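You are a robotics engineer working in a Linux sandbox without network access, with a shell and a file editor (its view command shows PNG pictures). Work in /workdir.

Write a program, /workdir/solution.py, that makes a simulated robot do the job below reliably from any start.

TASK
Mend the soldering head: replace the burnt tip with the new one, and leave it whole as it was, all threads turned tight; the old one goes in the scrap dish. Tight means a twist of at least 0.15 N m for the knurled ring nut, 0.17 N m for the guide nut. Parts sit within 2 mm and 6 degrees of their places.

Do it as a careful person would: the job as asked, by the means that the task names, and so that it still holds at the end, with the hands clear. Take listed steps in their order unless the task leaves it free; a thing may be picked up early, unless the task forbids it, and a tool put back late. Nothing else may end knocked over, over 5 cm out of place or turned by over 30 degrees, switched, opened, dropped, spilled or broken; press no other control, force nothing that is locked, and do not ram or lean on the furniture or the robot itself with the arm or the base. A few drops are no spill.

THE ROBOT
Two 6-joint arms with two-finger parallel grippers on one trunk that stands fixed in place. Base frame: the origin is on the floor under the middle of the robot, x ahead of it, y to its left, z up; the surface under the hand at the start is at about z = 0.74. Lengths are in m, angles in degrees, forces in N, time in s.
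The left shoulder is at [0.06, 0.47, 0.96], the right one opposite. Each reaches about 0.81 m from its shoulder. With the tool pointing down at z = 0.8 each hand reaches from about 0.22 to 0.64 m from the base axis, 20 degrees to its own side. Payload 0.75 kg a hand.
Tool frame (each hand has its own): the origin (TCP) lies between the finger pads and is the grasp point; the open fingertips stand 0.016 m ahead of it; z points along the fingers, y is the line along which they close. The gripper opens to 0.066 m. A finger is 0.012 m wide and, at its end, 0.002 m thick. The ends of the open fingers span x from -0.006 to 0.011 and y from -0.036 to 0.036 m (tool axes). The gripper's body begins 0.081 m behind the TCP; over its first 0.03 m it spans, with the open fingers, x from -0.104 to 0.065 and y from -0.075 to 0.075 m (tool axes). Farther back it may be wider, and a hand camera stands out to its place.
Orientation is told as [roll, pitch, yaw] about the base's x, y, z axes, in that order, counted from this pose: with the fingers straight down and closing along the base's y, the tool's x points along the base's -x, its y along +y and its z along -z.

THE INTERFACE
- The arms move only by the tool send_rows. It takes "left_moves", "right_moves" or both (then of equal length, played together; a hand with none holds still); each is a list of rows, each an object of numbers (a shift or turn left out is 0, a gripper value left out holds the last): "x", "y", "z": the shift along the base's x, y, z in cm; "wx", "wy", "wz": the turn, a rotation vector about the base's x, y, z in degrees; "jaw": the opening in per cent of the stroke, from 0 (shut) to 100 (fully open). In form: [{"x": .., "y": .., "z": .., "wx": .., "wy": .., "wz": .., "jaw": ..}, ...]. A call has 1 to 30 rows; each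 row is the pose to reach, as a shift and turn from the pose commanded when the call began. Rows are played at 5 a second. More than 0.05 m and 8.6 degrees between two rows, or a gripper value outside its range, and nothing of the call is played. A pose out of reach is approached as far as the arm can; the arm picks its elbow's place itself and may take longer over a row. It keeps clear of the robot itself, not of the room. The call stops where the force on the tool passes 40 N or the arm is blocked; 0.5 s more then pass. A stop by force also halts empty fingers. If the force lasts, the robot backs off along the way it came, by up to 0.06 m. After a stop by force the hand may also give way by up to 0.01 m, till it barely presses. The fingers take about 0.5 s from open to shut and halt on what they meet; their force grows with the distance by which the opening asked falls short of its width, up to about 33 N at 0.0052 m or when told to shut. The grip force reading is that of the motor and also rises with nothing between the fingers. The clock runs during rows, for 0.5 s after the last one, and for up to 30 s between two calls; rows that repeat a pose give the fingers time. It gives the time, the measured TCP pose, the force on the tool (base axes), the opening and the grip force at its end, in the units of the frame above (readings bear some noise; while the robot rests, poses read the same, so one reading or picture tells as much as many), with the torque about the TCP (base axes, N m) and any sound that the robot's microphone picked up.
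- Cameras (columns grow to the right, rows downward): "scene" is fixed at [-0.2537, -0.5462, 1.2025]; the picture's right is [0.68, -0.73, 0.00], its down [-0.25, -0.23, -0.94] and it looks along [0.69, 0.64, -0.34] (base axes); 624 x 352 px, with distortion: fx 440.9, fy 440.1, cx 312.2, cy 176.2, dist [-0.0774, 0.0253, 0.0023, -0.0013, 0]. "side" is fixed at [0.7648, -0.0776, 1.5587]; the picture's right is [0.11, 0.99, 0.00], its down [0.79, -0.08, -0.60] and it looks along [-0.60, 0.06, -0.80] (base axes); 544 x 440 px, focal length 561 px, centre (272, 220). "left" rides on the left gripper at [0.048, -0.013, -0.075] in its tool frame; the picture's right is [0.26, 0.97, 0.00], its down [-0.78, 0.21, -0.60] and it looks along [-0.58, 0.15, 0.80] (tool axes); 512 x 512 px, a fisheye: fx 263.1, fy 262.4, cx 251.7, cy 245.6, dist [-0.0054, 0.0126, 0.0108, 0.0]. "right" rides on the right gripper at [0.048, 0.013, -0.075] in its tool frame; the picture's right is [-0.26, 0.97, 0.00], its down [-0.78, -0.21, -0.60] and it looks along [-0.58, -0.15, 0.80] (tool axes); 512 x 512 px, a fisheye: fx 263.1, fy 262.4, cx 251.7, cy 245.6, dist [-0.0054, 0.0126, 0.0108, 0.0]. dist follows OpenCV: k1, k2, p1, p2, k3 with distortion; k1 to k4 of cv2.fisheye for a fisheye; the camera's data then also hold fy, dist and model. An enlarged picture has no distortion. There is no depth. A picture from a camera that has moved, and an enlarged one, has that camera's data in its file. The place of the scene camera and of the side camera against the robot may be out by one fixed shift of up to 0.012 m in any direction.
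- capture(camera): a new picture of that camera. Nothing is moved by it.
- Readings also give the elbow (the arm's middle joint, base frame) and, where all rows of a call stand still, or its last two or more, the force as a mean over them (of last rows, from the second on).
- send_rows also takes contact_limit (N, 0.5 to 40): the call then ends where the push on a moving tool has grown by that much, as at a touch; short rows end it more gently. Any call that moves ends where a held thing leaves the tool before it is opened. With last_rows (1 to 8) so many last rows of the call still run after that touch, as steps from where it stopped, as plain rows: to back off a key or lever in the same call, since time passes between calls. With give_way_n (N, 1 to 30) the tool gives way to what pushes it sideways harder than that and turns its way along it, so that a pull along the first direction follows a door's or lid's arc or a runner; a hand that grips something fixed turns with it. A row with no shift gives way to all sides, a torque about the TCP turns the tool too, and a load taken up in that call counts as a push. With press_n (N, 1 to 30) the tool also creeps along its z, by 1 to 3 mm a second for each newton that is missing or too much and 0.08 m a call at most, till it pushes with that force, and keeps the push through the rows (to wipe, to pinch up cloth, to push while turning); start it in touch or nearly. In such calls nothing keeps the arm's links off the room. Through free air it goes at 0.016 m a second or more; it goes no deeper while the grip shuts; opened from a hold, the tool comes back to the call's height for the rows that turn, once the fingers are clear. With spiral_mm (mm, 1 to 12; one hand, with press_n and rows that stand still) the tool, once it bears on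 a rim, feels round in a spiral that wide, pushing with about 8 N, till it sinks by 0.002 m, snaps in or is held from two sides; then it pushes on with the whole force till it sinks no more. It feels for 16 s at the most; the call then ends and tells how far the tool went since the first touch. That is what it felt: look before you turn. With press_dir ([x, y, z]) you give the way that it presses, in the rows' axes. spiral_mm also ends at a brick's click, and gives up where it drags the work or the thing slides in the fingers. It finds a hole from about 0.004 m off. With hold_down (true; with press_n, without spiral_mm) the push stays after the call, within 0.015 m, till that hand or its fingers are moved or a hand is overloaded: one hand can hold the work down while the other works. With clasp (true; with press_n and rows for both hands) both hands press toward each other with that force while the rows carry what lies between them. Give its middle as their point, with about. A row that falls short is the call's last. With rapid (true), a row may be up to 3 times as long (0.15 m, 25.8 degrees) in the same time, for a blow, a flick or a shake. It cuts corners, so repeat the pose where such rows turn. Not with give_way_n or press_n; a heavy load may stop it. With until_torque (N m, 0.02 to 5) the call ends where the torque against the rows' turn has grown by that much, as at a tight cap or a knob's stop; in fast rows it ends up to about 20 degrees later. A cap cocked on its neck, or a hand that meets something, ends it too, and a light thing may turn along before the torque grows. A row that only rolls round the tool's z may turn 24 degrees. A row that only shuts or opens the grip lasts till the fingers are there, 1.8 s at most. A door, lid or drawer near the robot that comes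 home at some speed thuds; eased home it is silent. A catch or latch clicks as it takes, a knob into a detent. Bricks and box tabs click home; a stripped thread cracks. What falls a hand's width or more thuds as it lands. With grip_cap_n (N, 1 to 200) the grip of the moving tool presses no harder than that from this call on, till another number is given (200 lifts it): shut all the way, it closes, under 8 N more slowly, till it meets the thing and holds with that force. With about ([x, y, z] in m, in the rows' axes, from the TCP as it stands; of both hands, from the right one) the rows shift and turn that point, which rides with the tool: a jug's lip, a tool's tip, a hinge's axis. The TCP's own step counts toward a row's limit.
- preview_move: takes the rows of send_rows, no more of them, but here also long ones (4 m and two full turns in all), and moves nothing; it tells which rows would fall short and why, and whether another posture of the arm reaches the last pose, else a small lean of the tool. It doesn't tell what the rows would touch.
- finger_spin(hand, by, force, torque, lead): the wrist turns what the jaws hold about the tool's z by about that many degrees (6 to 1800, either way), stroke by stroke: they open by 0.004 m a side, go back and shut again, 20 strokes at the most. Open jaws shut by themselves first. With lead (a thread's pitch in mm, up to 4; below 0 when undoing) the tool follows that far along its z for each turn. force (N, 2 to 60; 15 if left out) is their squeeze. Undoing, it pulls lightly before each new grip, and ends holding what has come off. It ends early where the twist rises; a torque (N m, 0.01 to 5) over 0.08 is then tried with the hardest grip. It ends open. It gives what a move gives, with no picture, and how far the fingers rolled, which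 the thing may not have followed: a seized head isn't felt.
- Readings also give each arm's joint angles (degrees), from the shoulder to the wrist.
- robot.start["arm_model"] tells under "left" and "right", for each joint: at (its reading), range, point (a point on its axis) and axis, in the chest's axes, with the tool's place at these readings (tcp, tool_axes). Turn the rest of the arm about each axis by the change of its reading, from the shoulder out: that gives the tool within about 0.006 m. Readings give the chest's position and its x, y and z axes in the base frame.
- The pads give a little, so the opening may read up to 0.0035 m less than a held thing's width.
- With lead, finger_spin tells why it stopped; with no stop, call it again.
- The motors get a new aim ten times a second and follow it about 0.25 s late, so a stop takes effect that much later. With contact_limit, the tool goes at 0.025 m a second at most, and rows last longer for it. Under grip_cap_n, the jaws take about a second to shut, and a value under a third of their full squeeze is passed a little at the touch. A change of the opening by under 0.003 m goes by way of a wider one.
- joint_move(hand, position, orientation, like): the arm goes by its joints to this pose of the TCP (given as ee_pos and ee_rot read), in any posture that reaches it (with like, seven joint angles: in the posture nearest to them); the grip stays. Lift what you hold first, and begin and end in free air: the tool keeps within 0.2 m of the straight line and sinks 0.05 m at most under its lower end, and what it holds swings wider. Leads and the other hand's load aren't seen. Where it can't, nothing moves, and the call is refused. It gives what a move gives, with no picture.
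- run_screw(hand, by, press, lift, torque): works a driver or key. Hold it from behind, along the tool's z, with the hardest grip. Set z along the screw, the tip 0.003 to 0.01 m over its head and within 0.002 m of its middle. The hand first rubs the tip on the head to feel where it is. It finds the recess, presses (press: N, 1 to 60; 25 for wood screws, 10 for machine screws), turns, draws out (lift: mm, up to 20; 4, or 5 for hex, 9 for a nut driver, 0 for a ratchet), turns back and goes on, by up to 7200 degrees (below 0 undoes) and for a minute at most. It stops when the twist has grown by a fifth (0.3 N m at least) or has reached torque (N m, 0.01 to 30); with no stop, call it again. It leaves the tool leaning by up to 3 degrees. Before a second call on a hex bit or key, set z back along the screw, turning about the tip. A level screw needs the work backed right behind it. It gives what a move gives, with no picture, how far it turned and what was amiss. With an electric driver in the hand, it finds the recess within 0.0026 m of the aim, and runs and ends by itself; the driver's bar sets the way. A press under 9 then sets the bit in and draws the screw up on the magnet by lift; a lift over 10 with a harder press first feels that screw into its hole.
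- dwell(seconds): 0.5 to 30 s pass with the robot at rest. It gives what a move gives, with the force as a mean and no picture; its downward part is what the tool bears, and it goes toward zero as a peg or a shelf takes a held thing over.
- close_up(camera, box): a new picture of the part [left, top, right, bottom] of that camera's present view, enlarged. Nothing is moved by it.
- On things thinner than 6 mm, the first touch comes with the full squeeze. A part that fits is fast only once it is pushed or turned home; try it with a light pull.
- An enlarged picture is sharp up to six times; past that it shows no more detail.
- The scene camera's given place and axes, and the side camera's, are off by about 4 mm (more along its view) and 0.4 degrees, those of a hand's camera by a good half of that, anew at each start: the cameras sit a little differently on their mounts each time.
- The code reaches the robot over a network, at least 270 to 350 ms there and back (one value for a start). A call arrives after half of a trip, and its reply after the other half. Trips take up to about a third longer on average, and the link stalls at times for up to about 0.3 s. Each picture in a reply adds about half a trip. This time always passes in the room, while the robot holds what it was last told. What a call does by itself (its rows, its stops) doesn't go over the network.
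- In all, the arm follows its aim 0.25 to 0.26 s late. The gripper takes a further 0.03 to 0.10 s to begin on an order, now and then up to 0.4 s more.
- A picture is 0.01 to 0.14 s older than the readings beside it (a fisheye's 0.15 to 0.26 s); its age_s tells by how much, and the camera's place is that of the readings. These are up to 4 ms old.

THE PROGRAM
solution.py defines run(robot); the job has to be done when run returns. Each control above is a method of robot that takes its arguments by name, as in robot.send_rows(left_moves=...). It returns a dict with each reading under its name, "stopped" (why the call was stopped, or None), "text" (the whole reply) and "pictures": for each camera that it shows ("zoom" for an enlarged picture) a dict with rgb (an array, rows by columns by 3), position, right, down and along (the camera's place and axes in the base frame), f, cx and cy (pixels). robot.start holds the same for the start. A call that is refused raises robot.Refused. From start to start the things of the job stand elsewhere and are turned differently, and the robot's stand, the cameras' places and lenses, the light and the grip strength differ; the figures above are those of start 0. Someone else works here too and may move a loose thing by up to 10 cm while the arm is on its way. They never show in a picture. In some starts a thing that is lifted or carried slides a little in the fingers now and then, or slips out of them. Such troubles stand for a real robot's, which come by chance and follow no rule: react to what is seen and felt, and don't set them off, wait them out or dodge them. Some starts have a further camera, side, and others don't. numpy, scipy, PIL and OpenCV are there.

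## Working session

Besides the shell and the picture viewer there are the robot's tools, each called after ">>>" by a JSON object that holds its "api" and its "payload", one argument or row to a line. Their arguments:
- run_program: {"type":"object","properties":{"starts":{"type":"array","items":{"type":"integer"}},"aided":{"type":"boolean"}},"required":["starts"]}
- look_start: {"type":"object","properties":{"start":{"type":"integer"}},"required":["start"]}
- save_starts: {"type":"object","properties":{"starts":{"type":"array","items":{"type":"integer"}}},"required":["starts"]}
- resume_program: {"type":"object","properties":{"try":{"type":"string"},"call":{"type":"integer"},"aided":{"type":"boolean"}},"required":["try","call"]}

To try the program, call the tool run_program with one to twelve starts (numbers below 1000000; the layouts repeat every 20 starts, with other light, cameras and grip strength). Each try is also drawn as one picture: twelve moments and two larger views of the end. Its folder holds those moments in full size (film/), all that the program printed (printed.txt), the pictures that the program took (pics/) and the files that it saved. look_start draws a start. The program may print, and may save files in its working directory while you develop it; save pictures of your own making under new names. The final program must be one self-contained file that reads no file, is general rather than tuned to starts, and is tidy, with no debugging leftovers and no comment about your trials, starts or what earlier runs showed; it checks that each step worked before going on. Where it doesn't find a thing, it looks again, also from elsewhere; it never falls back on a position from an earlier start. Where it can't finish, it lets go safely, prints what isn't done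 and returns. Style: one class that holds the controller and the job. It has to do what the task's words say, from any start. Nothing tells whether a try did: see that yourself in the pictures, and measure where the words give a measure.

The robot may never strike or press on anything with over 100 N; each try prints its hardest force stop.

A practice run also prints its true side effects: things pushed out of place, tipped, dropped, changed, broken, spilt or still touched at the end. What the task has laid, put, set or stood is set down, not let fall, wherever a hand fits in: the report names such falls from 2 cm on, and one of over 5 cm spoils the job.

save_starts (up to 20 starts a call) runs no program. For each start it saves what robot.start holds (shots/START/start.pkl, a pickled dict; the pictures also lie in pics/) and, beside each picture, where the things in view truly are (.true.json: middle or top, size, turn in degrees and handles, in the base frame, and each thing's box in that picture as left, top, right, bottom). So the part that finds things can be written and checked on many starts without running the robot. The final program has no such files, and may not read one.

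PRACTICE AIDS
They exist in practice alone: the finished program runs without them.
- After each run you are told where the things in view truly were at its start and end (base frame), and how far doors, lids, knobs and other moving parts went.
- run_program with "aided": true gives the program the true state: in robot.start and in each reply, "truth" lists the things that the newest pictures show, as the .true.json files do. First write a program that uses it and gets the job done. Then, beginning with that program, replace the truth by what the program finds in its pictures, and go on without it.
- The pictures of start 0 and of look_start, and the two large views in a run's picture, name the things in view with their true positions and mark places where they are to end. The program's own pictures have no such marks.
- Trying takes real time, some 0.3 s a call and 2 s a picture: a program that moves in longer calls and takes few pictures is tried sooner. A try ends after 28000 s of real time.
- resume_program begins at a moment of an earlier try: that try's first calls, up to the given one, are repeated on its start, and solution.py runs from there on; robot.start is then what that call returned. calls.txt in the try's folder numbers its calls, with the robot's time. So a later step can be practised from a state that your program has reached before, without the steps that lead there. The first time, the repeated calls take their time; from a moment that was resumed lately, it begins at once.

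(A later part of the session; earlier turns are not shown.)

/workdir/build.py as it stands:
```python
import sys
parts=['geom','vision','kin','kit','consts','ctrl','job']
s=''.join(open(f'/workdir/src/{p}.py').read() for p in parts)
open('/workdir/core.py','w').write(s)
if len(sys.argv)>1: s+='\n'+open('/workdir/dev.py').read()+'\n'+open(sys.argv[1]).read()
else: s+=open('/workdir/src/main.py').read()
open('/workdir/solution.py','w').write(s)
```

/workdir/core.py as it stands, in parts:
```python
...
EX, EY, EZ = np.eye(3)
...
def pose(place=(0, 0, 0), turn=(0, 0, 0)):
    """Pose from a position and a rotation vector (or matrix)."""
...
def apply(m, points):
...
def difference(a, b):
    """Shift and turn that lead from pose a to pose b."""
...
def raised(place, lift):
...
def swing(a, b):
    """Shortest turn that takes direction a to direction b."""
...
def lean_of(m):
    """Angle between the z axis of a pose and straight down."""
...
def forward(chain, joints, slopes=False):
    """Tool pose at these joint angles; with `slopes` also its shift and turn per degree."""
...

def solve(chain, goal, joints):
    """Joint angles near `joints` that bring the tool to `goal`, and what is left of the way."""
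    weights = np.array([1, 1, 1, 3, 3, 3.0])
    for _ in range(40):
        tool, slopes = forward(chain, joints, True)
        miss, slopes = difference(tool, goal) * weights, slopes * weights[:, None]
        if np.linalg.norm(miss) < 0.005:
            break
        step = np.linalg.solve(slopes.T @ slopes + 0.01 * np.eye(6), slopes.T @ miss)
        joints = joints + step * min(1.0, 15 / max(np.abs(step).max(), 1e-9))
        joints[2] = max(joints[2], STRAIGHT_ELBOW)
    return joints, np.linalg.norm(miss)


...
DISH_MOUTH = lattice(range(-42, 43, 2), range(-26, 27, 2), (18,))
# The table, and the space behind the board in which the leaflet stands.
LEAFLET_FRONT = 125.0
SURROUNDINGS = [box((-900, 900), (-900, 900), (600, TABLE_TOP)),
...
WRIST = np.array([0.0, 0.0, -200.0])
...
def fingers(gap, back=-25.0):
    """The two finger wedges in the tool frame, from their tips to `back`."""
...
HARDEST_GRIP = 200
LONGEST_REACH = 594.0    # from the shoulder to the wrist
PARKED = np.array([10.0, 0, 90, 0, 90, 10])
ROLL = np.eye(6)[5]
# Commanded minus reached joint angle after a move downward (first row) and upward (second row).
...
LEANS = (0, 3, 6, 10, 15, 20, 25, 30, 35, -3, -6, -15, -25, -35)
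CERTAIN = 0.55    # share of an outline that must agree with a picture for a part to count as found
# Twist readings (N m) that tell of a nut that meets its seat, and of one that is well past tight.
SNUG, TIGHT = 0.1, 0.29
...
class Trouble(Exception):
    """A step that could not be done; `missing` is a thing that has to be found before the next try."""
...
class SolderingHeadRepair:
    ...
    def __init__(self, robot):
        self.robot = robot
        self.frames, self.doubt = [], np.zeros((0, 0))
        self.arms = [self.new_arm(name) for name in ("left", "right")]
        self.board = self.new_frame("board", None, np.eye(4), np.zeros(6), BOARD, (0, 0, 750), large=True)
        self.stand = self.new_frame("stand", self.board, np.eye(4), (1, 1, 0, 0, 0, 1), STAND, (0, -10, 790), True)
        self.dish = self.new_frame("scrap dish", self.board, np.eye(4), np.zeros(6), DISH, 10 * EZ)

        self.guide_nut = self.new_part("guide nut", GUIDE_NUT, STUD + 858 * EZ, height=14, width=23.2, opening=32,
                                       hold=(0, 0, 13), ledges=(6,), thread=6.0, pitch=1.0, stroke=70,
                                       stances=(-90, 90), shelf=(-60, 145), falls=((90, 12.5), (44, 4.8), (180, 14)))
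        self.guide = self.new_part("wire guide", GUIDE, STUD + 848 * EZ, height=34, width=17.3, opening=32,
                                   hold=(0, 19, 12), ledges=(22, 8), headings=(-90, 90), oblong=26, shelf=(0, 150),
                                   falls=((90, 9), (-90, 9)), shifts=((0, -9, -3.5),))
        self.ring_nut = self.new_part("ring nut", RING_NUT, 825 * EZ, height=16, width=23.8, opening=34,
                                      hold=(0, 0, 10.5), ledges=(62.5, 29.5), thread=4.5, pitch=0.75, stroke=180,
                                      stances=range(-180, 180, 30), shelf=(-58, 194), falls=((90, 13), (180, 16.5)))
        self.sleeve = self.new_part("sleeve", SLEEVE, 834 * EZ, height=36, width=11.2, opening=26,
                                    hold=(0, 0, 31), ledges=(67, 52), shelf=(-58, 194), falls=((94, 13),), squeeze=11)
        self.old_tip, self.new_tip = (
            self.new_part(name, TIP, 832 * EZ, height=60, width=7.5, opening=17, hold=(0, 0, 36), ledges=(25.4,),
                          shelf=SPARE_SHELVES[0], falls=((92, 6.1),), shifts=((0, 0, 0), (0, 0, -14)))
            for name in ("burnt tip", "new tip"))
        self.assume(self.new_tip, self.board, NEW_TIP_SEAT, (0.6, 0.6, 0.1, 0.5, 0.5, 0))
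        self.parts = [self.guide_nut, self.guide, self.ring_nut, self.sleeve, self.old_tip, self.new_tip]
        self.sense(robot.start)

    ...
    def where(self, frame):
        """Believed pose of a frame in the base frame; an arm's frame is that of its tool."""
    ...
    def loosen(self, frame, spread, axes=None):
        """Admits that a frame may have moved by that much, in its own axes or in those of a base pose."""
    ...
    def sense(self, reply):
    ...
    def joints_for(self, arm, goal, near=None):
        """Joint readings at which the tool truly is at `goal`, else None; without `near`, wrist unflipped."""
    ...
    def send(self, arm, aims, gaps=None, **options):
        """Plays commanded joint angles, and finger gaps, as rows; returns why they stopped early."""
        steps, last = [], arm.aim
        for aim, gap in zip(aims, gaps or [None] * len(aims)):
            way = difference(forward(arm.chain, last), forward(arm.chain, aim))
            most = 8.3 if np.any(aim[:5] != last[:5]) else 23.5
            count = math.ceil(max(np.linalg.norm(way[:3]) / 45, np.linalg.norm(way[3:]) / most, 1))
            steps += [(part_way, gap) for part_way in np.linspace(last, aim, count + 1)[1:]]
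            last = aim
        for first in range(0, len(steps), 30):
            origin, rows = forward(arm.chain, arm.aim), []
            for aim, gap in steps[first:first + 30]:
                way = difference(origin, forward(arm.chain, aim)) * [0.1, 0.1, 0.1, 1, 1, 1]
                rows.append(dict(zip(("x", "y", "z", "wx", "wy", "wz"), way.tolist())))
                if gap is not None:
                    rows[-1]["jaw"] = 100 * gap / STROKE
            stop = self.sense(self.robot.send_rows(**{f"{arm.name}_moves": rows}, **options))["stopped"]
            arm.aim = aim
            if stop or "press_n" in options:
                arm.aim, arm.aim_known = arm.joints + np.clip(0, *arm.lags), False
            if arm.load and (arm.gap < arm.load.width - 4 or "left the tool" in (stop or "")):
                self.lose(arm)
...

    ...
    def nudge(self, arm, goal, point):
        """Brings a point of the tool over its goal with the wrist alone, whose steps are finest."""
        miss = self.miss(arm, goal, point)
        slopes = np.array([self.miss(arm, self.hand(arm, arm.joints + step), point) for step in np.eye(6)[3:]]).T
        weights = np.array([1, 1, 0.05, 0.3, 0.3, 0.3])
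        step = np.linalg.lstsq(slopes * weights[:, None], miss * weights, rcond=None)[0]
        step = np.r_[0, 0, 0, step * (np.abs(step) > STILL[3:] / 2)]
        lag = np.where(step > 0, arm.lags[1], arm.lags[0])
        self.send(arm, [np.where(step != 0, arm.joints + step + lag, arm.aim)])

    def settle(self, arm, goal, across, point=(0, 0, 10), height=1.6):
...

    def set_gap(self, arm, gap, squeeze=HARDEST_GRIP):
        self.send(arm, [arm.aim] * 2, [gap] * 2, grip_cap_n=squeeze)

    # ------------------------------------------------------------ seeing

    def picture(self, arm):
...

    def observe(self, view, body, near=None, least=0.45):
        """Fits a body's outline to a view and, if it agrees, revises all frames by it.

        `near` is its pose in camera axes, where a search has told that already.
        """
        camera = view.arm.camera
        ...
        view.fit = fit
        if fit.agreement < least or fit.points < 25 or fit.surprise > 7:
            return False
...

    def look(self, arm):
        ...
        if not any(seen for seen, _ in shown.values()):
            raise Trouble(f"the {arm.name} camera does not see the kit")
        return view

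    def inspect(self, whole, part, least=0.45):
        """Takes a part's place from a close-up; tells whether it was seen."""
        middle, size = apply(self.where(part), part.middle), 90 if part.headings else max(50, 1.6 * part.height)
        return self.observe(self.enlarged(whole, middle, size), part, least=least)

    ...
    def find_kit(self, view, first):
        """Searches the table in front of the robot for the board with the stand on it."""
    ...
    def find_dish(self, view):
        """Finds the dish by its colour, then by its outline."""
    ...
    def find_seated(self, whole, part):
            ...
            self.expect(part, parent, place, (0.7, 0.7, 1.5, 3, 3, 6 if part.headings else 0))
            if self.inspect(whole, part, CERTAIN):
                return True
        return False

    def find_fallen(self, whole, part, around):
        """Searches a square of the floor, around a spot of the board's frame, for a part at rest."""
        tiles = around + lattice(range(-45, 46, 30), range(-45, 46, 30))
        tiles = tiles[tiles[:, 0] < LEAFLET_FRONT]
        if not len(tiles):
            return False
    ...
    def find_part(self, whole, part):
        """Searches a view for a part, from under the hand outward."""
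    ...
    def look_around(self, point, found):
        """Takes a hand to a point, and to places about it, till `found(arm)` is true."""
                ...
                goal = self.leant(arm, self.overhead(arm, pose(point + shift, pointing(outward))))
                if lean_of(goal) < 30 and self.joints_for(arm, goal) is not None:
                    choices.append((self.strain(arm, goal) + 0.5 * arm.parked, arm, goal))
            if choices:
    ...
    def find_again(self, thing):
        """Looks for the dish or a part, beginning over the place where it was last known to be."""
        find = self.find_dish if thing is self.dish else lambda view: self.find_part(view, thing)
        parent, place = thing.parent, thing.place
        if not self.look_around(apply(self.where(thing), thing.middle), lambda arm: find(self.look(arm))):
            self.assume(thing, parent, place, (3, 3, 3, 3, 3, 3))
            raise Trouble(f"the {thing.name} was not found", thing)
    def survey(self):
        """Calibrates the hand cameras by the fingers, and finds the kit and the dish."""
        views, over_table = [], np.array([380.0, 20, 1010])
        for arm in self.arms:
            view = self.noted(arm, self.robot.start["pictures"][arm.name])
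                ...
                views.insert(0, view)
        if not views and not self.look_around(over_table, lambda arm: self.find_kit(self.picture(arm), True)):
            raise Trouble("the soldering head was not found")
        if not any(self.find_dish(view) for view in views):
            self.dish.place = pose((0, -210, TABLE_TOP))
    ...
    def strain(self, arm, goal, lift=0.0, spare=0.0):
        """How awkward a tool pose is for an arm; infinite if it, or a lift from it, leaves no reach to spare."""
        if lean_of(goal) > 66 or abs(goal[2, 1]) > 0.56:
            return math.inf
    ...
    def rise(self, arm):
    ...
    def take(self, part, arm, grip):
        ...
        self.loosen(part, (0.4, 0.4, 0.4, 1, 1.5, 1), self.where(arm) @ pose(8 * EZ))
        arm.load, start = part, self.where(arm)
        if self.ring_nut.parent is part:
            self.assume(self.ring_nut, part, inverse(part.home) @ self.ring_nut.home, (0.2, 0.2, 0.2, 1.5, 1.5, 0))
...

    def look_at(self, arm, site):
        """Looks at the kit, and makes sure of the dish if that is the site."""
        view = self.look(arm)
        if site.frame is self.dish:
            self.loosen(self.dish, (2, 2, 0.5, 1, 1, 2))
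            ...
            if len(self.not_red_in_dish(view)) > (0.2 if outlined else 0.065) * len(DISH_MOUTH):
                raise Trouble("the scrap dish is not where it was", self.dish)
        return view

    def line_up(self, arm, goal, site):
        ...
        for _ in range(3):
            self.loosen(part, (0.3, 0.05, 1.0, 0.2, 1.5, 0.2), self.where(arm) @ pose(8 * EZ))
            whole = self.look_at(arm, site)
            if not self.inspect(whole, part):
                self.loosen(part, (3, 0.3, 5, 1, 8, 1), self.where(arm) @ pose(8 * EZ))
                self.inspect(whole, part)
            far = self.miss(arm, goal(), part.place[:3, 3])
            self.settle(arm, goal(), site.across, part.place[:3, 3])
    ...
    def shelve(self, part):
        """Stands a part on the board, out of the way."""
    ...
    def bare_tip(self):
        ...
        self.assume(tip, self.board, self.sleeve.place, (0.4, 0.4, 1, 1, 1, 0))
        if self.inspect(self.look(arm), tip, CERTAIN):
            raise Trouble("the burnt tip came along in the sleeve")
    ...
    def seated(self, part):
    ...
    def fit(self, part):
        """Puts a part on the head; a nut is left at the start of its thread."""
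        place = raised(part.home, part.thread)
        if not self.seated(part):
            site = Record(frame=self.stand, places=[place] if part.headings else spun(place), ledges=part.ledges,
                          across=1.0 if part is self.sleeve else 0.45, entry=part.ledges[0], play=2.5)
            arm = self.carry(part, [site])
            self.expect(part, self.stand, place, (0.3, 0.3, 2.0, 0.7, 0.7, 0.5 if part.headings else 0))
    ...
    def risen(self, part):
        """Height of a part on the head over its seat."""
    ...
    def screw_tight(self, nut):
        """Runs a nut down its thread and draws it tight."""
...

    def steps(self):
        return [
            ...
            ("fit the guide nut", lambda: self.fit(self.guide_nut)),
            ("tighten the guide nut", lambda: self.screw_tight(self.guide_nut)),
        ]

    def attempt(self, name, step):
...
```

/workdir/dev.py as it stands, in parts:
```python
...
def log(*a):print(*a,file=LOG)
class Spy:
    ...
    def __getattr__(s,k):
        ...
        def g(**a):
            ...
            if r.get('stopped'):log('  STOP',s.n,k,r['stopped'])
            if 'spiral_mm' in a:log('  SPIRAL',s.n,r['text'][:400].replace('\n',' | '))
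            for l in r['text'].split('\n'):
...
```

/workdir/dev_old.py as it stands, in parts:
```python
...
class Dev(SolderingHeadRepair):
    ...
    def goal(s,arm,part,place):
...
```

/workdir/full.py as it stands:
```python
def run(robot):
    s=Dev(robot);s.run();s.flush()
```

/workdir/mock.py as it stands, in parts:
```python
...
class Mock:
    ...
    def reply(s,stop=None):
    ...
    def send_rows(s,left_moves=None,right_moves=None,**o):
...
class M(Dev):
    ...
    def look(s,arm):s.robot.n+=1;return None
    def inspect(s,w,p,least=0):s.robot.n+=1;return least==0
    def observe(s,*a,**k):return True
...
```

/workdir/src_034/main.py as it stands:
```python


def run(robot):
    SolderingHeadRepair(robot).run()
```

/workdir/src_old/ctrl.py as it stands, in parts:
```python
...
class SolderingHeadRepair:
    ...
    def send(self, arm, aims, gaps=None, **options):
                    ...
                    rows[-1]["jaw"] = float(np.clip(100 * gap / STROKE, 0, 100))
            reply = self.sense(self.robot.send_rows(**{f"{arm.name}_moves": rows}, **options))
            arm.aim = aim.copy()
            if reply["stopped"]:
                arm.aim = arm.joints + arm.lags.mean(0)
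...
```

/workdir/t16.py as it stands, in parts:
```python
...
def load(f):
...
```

```bash
cd /workdir; grep -l "does not see the kit" runs/03*/printed.txt; cat > p.py <<'E'
def sub(f,a,b):
    p='/workdir/src/'+f+'.py';s=open(p).read();assert s.count(a)==1,(f,a,s.count(a));open(p,'w').write(s.replace(a,b))
E
cat > patch.py <<'E'
from p import sub
sub('kin','''def solve(chain, goal, joints):''','''def row_steps(chain, start, end):
    """Joint angles that lead from `start` to `end` in steps of which each fits into a row."""
    most = (45, 8.3 if np.any(start[:5] != end[:5]) else 23.5)
    for count in itertools.count(max(math.ceil(np.abs(end - start).max() / 23.5), 1)):
        steps = np.linspace(start, end, count + 1)
        tools = [forward(chain, step) for step in steps]
        ways = np.array([difference(a, b).reshape(2, 3) for a, b in zip(tools, tools[1:])])
        if (np.linalg.norm(ways, axis=2) <= most).all():
            return steps[1:]


def solve(chain, goal, joints):''')
sub('ctrl','''        steps, last = [], arm.aim
        for aim, gap in zip(aims, gaps or [None] * len(aims)):
            way = difference(forward(arm.chain, last), forward(arm.chain, aim))
            most = 8.3 if np.any(aim[:5] != last[:5]) else 23.5
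            count = math.ceil(max(np.linalg.norm(way[:3]) / 45, np.linalg.norm(way[3:]) / most, 1))
            steps += [(part_way, gap) for part_way in np.linspace(last, aim, count + 1)[1:]]
            last = aim
''','''        legs = zip([arm.aim, *aims], aims, gaps or [None] * len(aims))
        steps = [(step, gap) for start, end, gap in legs for step in row_steps(arm.chain, start, end)]
''')
sub('ctrl','''            stop = self.sense(self.robot.send_rows(**{f"{arm.name}_moves": rows}, **options))["stopped"]
''','''            reply = self.sense(self.robot.send_rows(**{f"{arm.name}_moves": rows}, **options))
            stop = reply["stopped"] or ("held short of its goal" if "out of reach" in reply["text"] else None)
''')
sub('ctrl','''            else:
                return

    def set_gap''','''            else:
                return
        miss = self.miss(arm, goal, point)
        if np.linalg.norm(miss[:2]) > across + 3 or abs(miss[2]) > height + 4 or np.linalg.norm(miss[3:]) > 4:
            arm.aim, arm.aim_known = arm.joints, False
            raise Trouble(f"the {arm.name} hand does not get to its place")

    def set_gap''')
sub('ctrl','''    def observe(self, view, body, near=None, least=0.45):
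        """Fits a body's outline to a view and, if it agrees, revises all frames by it.

        `near` is its pose in camera axes, where a search has told that already.
        """''','''    def observe(self, view, body, near=None, proof=0.0):
        """Fits a body's outline to a view and, if it agrees, revises all frames by it.

        `near` is its pose in camera axes, where a search has told that already.
        `proof` asks for more than the least agreement, the more so the fewer points of the outline are seen.
        """''')
sub('ctrl','if fit.agreement < least or fit.points < 25 or fit.surprise > 7:','if fit.points < 20 or fit.agreement < 0.45 + proof / math.sqrt(fit.points) or fit.surprise > 7:')
sub('ctrl','def inspect(self, whole, part, least=0.45):','def inspect(self, whole, part, proof=0.0):')
sub('ctrl','part, least=least)','part, proof=proof)')
sub('ctrl','camera does not see the kit")','camera does not see the kit", self.board)')
sub('consts','''CERTAIN = 0.55    # share of an outline that must agree with a picture for a part to count as found
''','''# Proof asked of a picture for a part that is sought in the open, and for one that peeps out of another.
CERTAIN, PLAIN = 2.0, 1.0
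''')
sub('consts','''LONGEST_REACH = 594.0    # from the shoulder to the wrist
''','''LONGEST_REACH = 594.0    # from the shoulder to the wrist
TRUNK_FRONT = 235.0    # the wrist stays ahead of this, clear of the robot's body
''')
sub('ctrl','hold=(0, 19, 12), ledges=(22, 8)','hold=(0, 25.5, 11), ledges=(22, 8)')
sub('ctrl','shifts=((0, -9, -3.5),))','shifts=((0, -15.5, -2.5),))')
sub('job','''            if self.inspect(whole, part, CERTAIN):
                return True
        return False

    def find_fallen''','''            if self.inspect(whole, part, CERTAIN if parent is self.stand else PLAIN):
                return True
        return False

    def find_fallen''')
sub('job','if self.inspect(self.look(arm), tip, CERTAIN):','if self.inspect(self.look(arm), tip, PLAIN):')
sub('job','''        tiles = tiles[tiles[:, 0] < LEAFLET_FRONT]
''','''        tiles = tiles[(TABLE_FRONT < tiles[:, 0]) & (tiles[:, 0] < LEAFLET_FRONT)]
''')
sub('kit','''# The table, and the space behind the board in which the leaflet stands.
LEAFLET_FRONT = 125.0''','''# The stretch of the table on which things are sought; behind it is the space in which the leaflet stands.
TABLE_FRONT, LEAFLET_FRONT = -220.0, 125.0''')
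sub('job','''                if lean_of(goal) < 30 and self.joints_for(arm, goal) is not None:
                    choices.append((self.strain(arm, goal) + 0.5 * arm.parked, arm, goal))''','''                strain = self.strain(arm, goal)
                if strain < math.inf and lean_of(goal) < 30 and self.joints_for(arm, goal) is not None:
                    choices.append((strain + 0.5 * arm.parked, arm, goal))''')
sub('job','''        if lean_of(goal) > 66 or abs(goal[2, 1]) > 0.56:''','''        if lean_of(goal) > 66 or abs(goal[2, 1]) > 0.56 or apply(goal, WRIST)[0] < TRUNK_FRONT:''')
sub('job','''        """Looks for the dish or a part, beginning over the place where it was last known to be."""
        find = self.find_dish if thing is self.dish else lambda view: self.find_part(view, thing)
        parent, place = thing.parent, thing.place
        if not self.look_around(apply(self.where(thing), thing.middle), lambda arm: find(self.look(arm))):
''','''        """Looks for the kit, the dish or a part, beginning over the place where it was last known to be."""
        def found(arm):
            if thing is self.board:
                return self.find_kit(self.picture(arm), True)
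            return self.find_dish(self.look(arm)) if thing is self.dish else self.find_part(self.look(arm), thing)

        parent, place = thing.parent, thing.place
        if not self.look_around(apply(self.where(thing), thing.middle) + 260 * thing.large * EZ, found):
''')
sub('job','''        views, over_table = [], np.array([380.0, 20, 1010])
''','''        views = []
''')
sub('job','''        if not views and not self.look_around(over_table, lambda arm: self.find_kit(self.picture(arm), True)):
            raise Trouble("the soldering head was not found")
''','''        if not views:
            self.board.place = pose((380, 20, 0))
            self.find_again(self.board)
''')
sub('job','''        arm.load, start = part, self.where(arm)
''','''        arm.load, part.as_taken, start = part, part.place, self.where(arm)
''')
sub('job','''    def look_at(self, arm, site):
        """Looks at the kit, and makes sure of the dish if that is the site."""
        view = self.look(arm)
''','''    def turned(self, part, before):
        """Whether a held part now sits askew to an earlier pose in the fingers."""
        return np.linalg.norm(swing(before[:3, 2], part.place[:3, 2])) > 8

    def see_load(self, arm, whole):
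        """Sees how the load sits in the fingers, in which it may have slid or turned."""
        part, before = arm.load, arm.load.place
        for spread, proof in zip(PLAY_IN_FINGERS, (CERTAIN, PLAIN, 0)):
            self.loosen(part, spread, self.where(arm) @ pose(8 * EZ))
            if self.inspect(whole, part, proof):
                break
        else:
            raise Trouble(f"the {part.name} is not seen in the fingers")
        if self.turned(part, before):
            raise Trouble(f"the {part.name} has turned in the fingers")

    def look_at(self, arm, site):
        """Looks at the kit and the load, and makes sure of the dish if that is the site."""
        view = self.look(arm)
        self.see_load(arm, view)
''')
sub('job','''                raise Trouble("the scrap dish is not where it was", self.dish)
        return view
''','''                raise Trouble("the scrap dish is not where it was", self.dish)
''')
sub('job','''            self.loosen(part, (0.3, 0.05, 1.0, 0.2, 1.5, 0.2), self.where(arm) @ pose(8 * EZ))
            whole = self.look_at(arm, site)
            if not self.inspect(whole, part):
                self.loosen(part, (3, 0.3, 5, 1, 8, 1), self.where(arm) @ pose(8 * EZ))
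                self.inspect(whole, part)
''','''            self.look_at(arm, site)
''')
sub('consts','''# Twist readings''','''# How far a held part is taken to have shifted and turned in the fingers, first and when it is not seen there.
PLAY_IN_FINGERS = ((0.3, 0.05, 1, 0.2, 1.5, 0.2), (3, 0.3, 5, 1, 8, 1), (5, 0.3, 6, 1, 25, 1))
# Twist readings''')
sub('job','''        place = raised(part.home, part.thread)
        if not self.seated(part):
''','''        place = raised(part.home, part.thread)
        if part.parent in self.arms and self.turned(part, part.as_taken):
            self.shelve(part)
        if not self.seated(part):
''')
sub('job','''    def steps(self):''','''    def look_over(self):
        """Makes sure, from beside the head, that all its parts are in their places."""
        arm = next(arm for arm in self.arms if not arm.parked)
        self.rise(arm)
        whole = self.look(arm)
        for part in (self.new_tip, self.sleeve, self.ring_nut, self.guide, self.guide_nut):
            if not (self.inspect(whole, part) and self.risen(part) < 2):
                raise Trouble(f"the {part.name} is not seen in its place")

    def steps(self):''')
sub('job','''self.screw_tight(self.guide_nut)),
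''','''self.screw_tight(self.guide_nut)),
            ("look the head over", self.look_over),
''')
E
python patch.py; cat mock.py
```

```text
runs/030_start3/printed.txt
import sys,pickle,json,time,os
os.system('python build.py full.py')
os.makedirs('/tmp/mock',exist_ok=True);src=open('solution.py').read();os.chdir('/tmp/mock')
exec(src)
def truth(k):
    t={}
    for c in ('left','right','scene'):
        for x in json.load(open(f'/workdir/shots/{k}/pics/000_{c}.true.json'))['things']:
            if 'centre' in x:t[x['name']]=x
    return t
class Mock:
    class Refused(Exception):pass
    def __init__(s,k):
        s.start=pickle.load(open(f'/workdir/shots/{k}/start.pkl','rb'));s.t=0;s.q={};s.ch={};s.gap={};s.M={};s.m={};s.turn=0;s.worst=(99,None)
        for n in('left','right'):
            s.ch[n]=chain_of(s.start['arm_model'][n],np.array(s.start['chest position'])*1000);s.q[n]=s.ch[n].at.copy();s.gap[n]=66;s.M[n]=0;s.m[n]=s.ch[n].at.copy()
    def reply(s,stop=None):
        r=dict(t=s.t,text='',stopped=stop)
        for n in s.q:
            q=s.m[n]=np.clip(s.m[n],s.q[n]-LAGS[1],s.q[n]-LAGS[0]);p=forward(s.ch[n],q);j=np.zeros(7);j[s.ch[n].moving]=q
            r.update({n+'_ee_pos':p[:3,3]/1000,n+'_ee_rot':Rotation.from_matrix(p[:3,:3]@pointing(0)).as_euler('xyz',degrees=True),n+'_joint angles':j,n+'_finger_gap':s.gap[n]/1000,n+'_contact_force':np.zeros(3),n+'_wrist_torque':-s.M[n]*p[:3,2]})
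        return r
    def send_rows(s,left_moves=None,right_moves=None,**o):
        n='left' if left_moves else 'right';rows=left_moves or right_moves;assert 1<=len(rows)<=30
        p=forward(s.ch[n],s.q[n]);last=p;J=s.job;arm=J.arms[n=='right']
        for r in rows:
            g=about(p[:3,3],[r['wx'],r['wy'],r['wz']],[r['x']*10,r['y']*10,r['z']*10])@p
            d=difference(last,g);pure=np.linalg.norm(d[:3])<0.5
            assert np.linalg.norm(d[:3])<=50 and np.linalg.norm(d[3:])<=(24 if pure else 8.6),d
            last=g;q,m=solve(s.ch[n],g,s.q[n]);s.t+=0.2
            if m>0.5:print('   short',s.job.robot.n,m)
            dq=q[5]-s.q[n][5];s.q[n]=q;s.m[n]=np.clip(s.m[n],q-LAGS[1],q-LAGS[0])
            if 'jaw' in r:
                w=J.where(arm)[:3,3];near=min([p_ for p_ in J.parts if p_ is not J.old_tip or J.now!='x'],key=lambda p_:np.linalg.norm(apply(J.where(p_),p_.hold)-apply(J.hand(arm,s.m[n]),(3,0,8))))
                s.gap[n]=max(r['jaw']*.66,(arm.load or near).width)
            if s.gap[n]<24.5 and 'tighten' in J.now:
                s.turn+=abs(dq);s.M[n]=max(0,(s.turn-2160)*0.01)
                if 'until_torque' in o and s.M[n]>0.1:s.turn=2170;return s.reply('twist')
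            else:s.M[n]=0
            J.check(arm,s.m[n],s.gap[n])
        s.t+=0.8;return s.reply()
    def joint_move(s,hand,position,orientation,like):
        s.q[hand]=np.array(like)[s.ch[hand].moving];s.t+=2;return s.reply()
    def dwell(s,seconds):return s.reply()
class M(Dev):
    pictures=False;now=''
    def mark(s,n):pass
    def attempt(s,name,step):
        s.now=name;s.robot.r.turn=0;s.least=(99,'');s.maxq=np.zeros(6);n=s.robot.n;s.plans=[];t=time.process_time();ok=super().attempt(name,step)
        if VERB or s.least[0]<0.3 or 'tip' in name:print(f'  {name:38s} calls {s.robot.n-n:3d} clear %.1f %s'%s.least,s.plans,np.round(s.maxq),'%.0fs'%(time.process_time()-t))
        return ok
    def take(s,part,arm,grip):
        s.plans.append((arm.name,round(lean_of(grip))));super().take(part,arm,grip)
    def plan_turning(s,*a):
        r=super().plan_turning(*a);s.plans.append((r[0].name,round(lean_of(r[1]))));return r
    def check(s,arm,q,gap):
        h=s.hand(arm,q);s.maxq=np.maximum(s.maxq,np.abs(q))
        pts=apply(h,np.r_[finger_points(gap),GRIPPER_BODY])
        for th in (s.board,s.stand,s.dish,*s.parts):
            if th is arm.load or (arm.load and th.parent is arm.load) or (th in s.parts and gap<th.width+3 and np.linalg.norm(apply(s.where(th),th.hold)-apply(h,(3,0,8)))<6):continue
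            c=clearance(apply(inverse(s.where(th)),pts),th.solids).min()
            if c<s.least[0]:s.least=(c,th.name+f'@{s.robot.n}')
        c=clearance(apply(inverse(s.where(s.board)),pts),SURROUNDINGS).min()
        if c<s.least[0]:s.least=(c,f'room@{s.robot.n}')
    def survey(s):
        t=s.T;s.board.place=pose(np.array(t['burnt tip']['centre'])*[1000,1000,0]);d=t['scrap dish']
        s.dish.place=inverse(s.board.place)@pose(np.array(d['centre'])*1000-[0,0,10],d['yaw']*EZ)
    def look(s,arm):s.robot.n+=1;return None
    def inspect(s,w,p,least=0):s.robot.n+=1;return least==0
    def observe(s,*a,**k):return True
    def look_at(s,arm,site):return s.look(arm)
VERB=len(sys.argv)>2
for k in eval(sys.argv[1]):
    r=Mock(k);s=M(r);r.job=s;s.T=truth(k);print('L',k,s.T['burnt tip']['centre'][:2],s.T['scrap dish']['centre'],s.T['scrap dish']['yaw']);s.run();print('  calls',s.robot.n,'t',round(r.t))
```

```bash
cd /workdir; sed -i 's/def inspect(s,w,p,least=0):s.robot.n+=1;return least==0/def inspect(s,w,p,proof=0):s.robot.n+=1;return proof==0/' mock.py; python - <<'E'
s=open('/workdir/dev.py').read()
s=s.replace("""            if 'spiral_mm' in a""","""            if 'out of reach' in r['text']:log('  SHORT',s.n,[l for l in r['text'].split('\\n') if 'out of reach' in l])
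            if 'spiral_mm' in a""")
open('/workdir/dev.py','w').write(s)
E
(OMP_NUM_THREADS=1 python -u mock.py "range(0,10)" > /tmp/m1.txt 2>&1 &) ; sleep 3; OMP_NUM_THREADS=1 timeout 550 python -u mock.py "range(10,20)" > /tmp/m2.txt 2>&1; cat /tmp/m1.txt /tmp/m2.txt | cut -c1-170
```

```text
L 0 [0.35, 0.04] [0.375, -0.234, 0.758] 52.0
  scrap the burnt tip                    calls  22 clear 1.6 stand@140 [('right', 35)] [ 60.  42. 123.  10. 102.  24.] 1s
  fit the new tip                        calls  22 clear 1.6 stand@171 [('right', 6)] [60. 51. 93. 10. 98. 24.] 1s
The head is whole again with its new tip.
  calls 350 t 658
L 1 [0.4, 0.04] [0.435, -0.218, 0.758] 25.0
  scrap the burnt tip                    calls  22 clear 1.7 stand@141 [('right', 30)] [ 56.  38. 114.  50.  90.  99.] 1s
  fit the new tip                        calls  22 clear 1.4 stand@171 [('right', 15)] [ 56.  49. 110.  45.  82.  96.] 1s
The head is whole again with its new tip.
  calls 350 t 664
L 2 [0.35, 0.09] [0.33, -0.123, 0.758] 86.0
  scrap the burnt tip                    calls  21 clear 1.6 stand@138 [('left', 25)] [ 69.  52. 130.  25. 100.  60.] 1s
  fit the new tip                        calls  23 clear 1.6 stand@170 [('right', 20)] [69. 49. 97. 22. 90. 36.] 1s
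The head is whole again with its new tip.
  calls 351 t 656
L 3 [0.35, 0.24] [0.409, -0.041, 0.758] 127.0
  scrap the burnt tip                    calls  21 clear 1.7 stand@138 [('left', 35)] [ 56.  49. 143.   3. 114.   6.] 1s
  fit the new tip                        calls  22 clear 1.6 stand@169 [('left', 0)] [ 56.  48. 111.   2.  95.   7.] 1s
The head is whole again with its new tip.
  calls 350 t 652
L 4 [0.4, 0.09] [0.456, -0.182, 0.758] 94.0
  scrap the burnt tip                    calls  22 clear 1.6 stand@139 [('right', 35)] [ 58.  54. 121.  20. 107.  52.] 1s
  fit the new tip                        calls  22 clear 1.6 stand@170 [('right', 25)] [ 59.  52.  92.  19. 103.  51.] 1s
The head is whole again with its new tip.
  calls 351 t 657
L 5 [0.4, 0.09] [0.371, -0.079, 0.758] 75.0
  scrap the burnt tip                    calls  22 clear 1.6 stand@139 [('right', 35)] [ 58.  45. 121.  33.  90.  94.] 1s
  fit the new tip                        calls  22 clear 1.3 stand@170 [('right', 25)] [59. 52. 93. 31. 71. 92.] 1s
The head is whole again with its new tip.
  calls 351 t 661
L 6 [0.4, 0.19] [0.355, 0.005, 0.758] -90.0
  scrap the burnt tip                    calls  21 clear 1.6 stand@139 [('left', 25)] [ 61.  40. 131.  48. 111.  60.] 1s
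  fit the new tip                        calls  22 clear 1.5 stand@169 [('left', 6)] [ 61.  61. 101.  35.  85.  48.] 1s
The head is whole again with its new tip.
  calls 350 t 651
L 7 [0.4, 0.19] [0.434, -0.064, 0.758] 10.0
  scrap the burnt tip                    calls  21 clear 1.9 stand@138 [('left', 15)] [ 61.  51. 131.  60. 101.  77.] 1s
  fit the new tip                        calls  22 clear 1.6 stand@169 [('left', 6)] [61. 61. 99. 52. 85. 69.] 1s
The head is whole again with its new tip.
  calls 350 t 651
L 8 [0.35, 0.14] [0.4, -0.138, 0.758] 88.0
  scrap the burnt tip                    calls  21 clear 2.0 stand@138 [('left', 15)] [ 60.  57. 136.   4. 100.   5.] 1s
  fit the new tip                        calls  22 clear 1.5 stand@169 [('left', 10)] [ 60.  60. 103.   3.  82.   5.] 1s
The head is whole again with its new tip.
  calls 349 t 648
L 9 [0.4, 0.09] [0.365, -0.137, 0.758] 38.0
  scrap the burnt tip                    calls  22 clear 1.6 stand@139 [('right', 35)] [ 58.  53. 121.   9. 113.  22.] 1s
  fit the new tip                        calls  22 clear 1.3 stand@170 [('right', 25)] [ 59.  52.  93.   9. 109.  21.] 1s
The head is whole again with its new tip.
  calls 351 t 656
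L 10 [0.35, 0.09] [0.332, -0.062, 0.758] -96.0
  scrap the burnt tip                    calls  22 clear 1.7 stand@139 [('right', 35)] [ 63.  40. 130.  32.  90.  90.] 1s
  fit the new tip                        calls  22 clear 1.5 stand@170 [('right', 20)] [63. 49. 97. 30. 76. 88.] 1s
The head is whole again with its new tip.
  calls 351 t 660
L 11 [0.45, 0.09] [0.405, -0.095, 0.758] -90.0
  scrap the burnt tip                    calls  21 clear 1.7 stand@138 [('left', 25)] [ 62.  54. 111.  26.  86.  95.] 1s
  fit the new tip                        calls  23 clear 1.7 stand@170 [('right', 35)] [62. 52. 91. 18. 90. 29.] 1s
The head is whole again with its new tip.
  calls 352 t 662
L 12 [0.4, 0.09] [0.355, -0.095, 0.758] -90.0
  scrap the burnt tip                    calls  21 clear 2.0 stand@138 [('left', 15)] [ 68.  48. 121.  67.  98.  82.] 1s
  fit the new tip                        calls  23 clear 1.5 stand@170 [('right', 25)] [68. 52. 92. 56. 90. 71.] 1s
The head is whole again with its new tip.
  calls 351 t 658
L 13 [0.4, 0.09] [0.365, -0.113, 0.758] -164.0
  scrap the burnt tip                    calls  22 clear 1.6 stand@139 [('right', 35)] [ 58.  52. 121.  17. 108.  43.] 1s
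  fit the new tip                        calls  22 clear 1.5 stand@170 [('right', 25)] [ 59.  52.  93.  16. 104.  42.] 1s
The head is whole again with its new tip.
  calls 351 t 657
L 14 [0.4, 0.19] [0.355, 0.005, 0.758] -90.0
  scrap the burnt tip                    calls  21 clear 1.6 stand@139 [('left', 25)] [ 61.  40. 131.  48. 111.  60.] 1s
  fit the new tip                        calls  22 clear 1.5 stand@169 [('left', 6)] [ 61.  61. 101.  35.  85.  48.] 1s
The head is whole again with its new tip.
  calls 350 t 651
L 15 [0.4, 0.19] [0.367, 0.006, 0.758] 28.0
  scrap the burnt tip                    calls  21 clear 1.6 stand@139 [('left', 25)] [ 66.  42. 131.  51. 111.  89.] 1s
  fit the new tip                        calls  22 clear 1.6 stand@169 [('left', 6)] [66. 61. 99. 46. 85. 83.] 1s
The head is whole again with its new tip.
  calls 350 t 651
L 16 [0.35, 0.09] [0.305, -0.095, 0.758] -90.0
  scrap the burnt tip                    calls  21 clear 1.7 stand@138 [('left', 35)] [ 70.  50. 130.  30. 106.  59.] 1s
  fit the new tip                        calls  23 clear 1.6 stand@170 [('right', 20)] [70. 49. 97. 15. 90. 34.] 1s
The head is whole again with its new tip.
  calls 351 t 656
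L 17 [0.4, 0.09] [0.402, -0.17, 0.758] 36.0
  scrap the burnt tip                    calls  22 clear 1.6 stand@139 [('right', 35)] [ 58.  52. 121.  13. 111.  31.] 1s
  fit the new tip                        calls  22 clear 1.5 stand@170 [('right', 25)] [ 59.  52.  93.  12. 107.  30.] 1s
The head is whole again with its new tip.
  calls 351 t 657
L 18 [0.35, 0.14] [0.368, -0.134, 0.758] 68.0
  scrap the burnt tip                    calls  21 clear 2.0 stand@138 [('left', 15)] [ 58.  56. 136.  49. 100.  64.] 1s
  fit the new tip                        calls  22 clear 1.5 stand@169 [('left', 10)] [ 58.  59. 103.  43.  82.  58.] 1s
The head is whole again with its new tip.
  calls 349 t 649
L 19 [0.4, 0.19] [0.355, 0.005, 0.758] -90.0
  scrap the burnt tip                    calls  21 clear 1.6 stand@139 [('left', 25)] [ 61.  40. 131.  48. 111.  60.] 1s
  fit the new tip                        calls  22 clear 1.6 stand@169 [('left', 6)] [ 61.  61. 101.  35.  85.  48.] 1s
The head is whole again with its new tip.
  calls 350 t 651
```

```bash
cd /workdir; python build.py full.py; rm -rf src_036; cp -r src src_036
```

```text
(no output)
```

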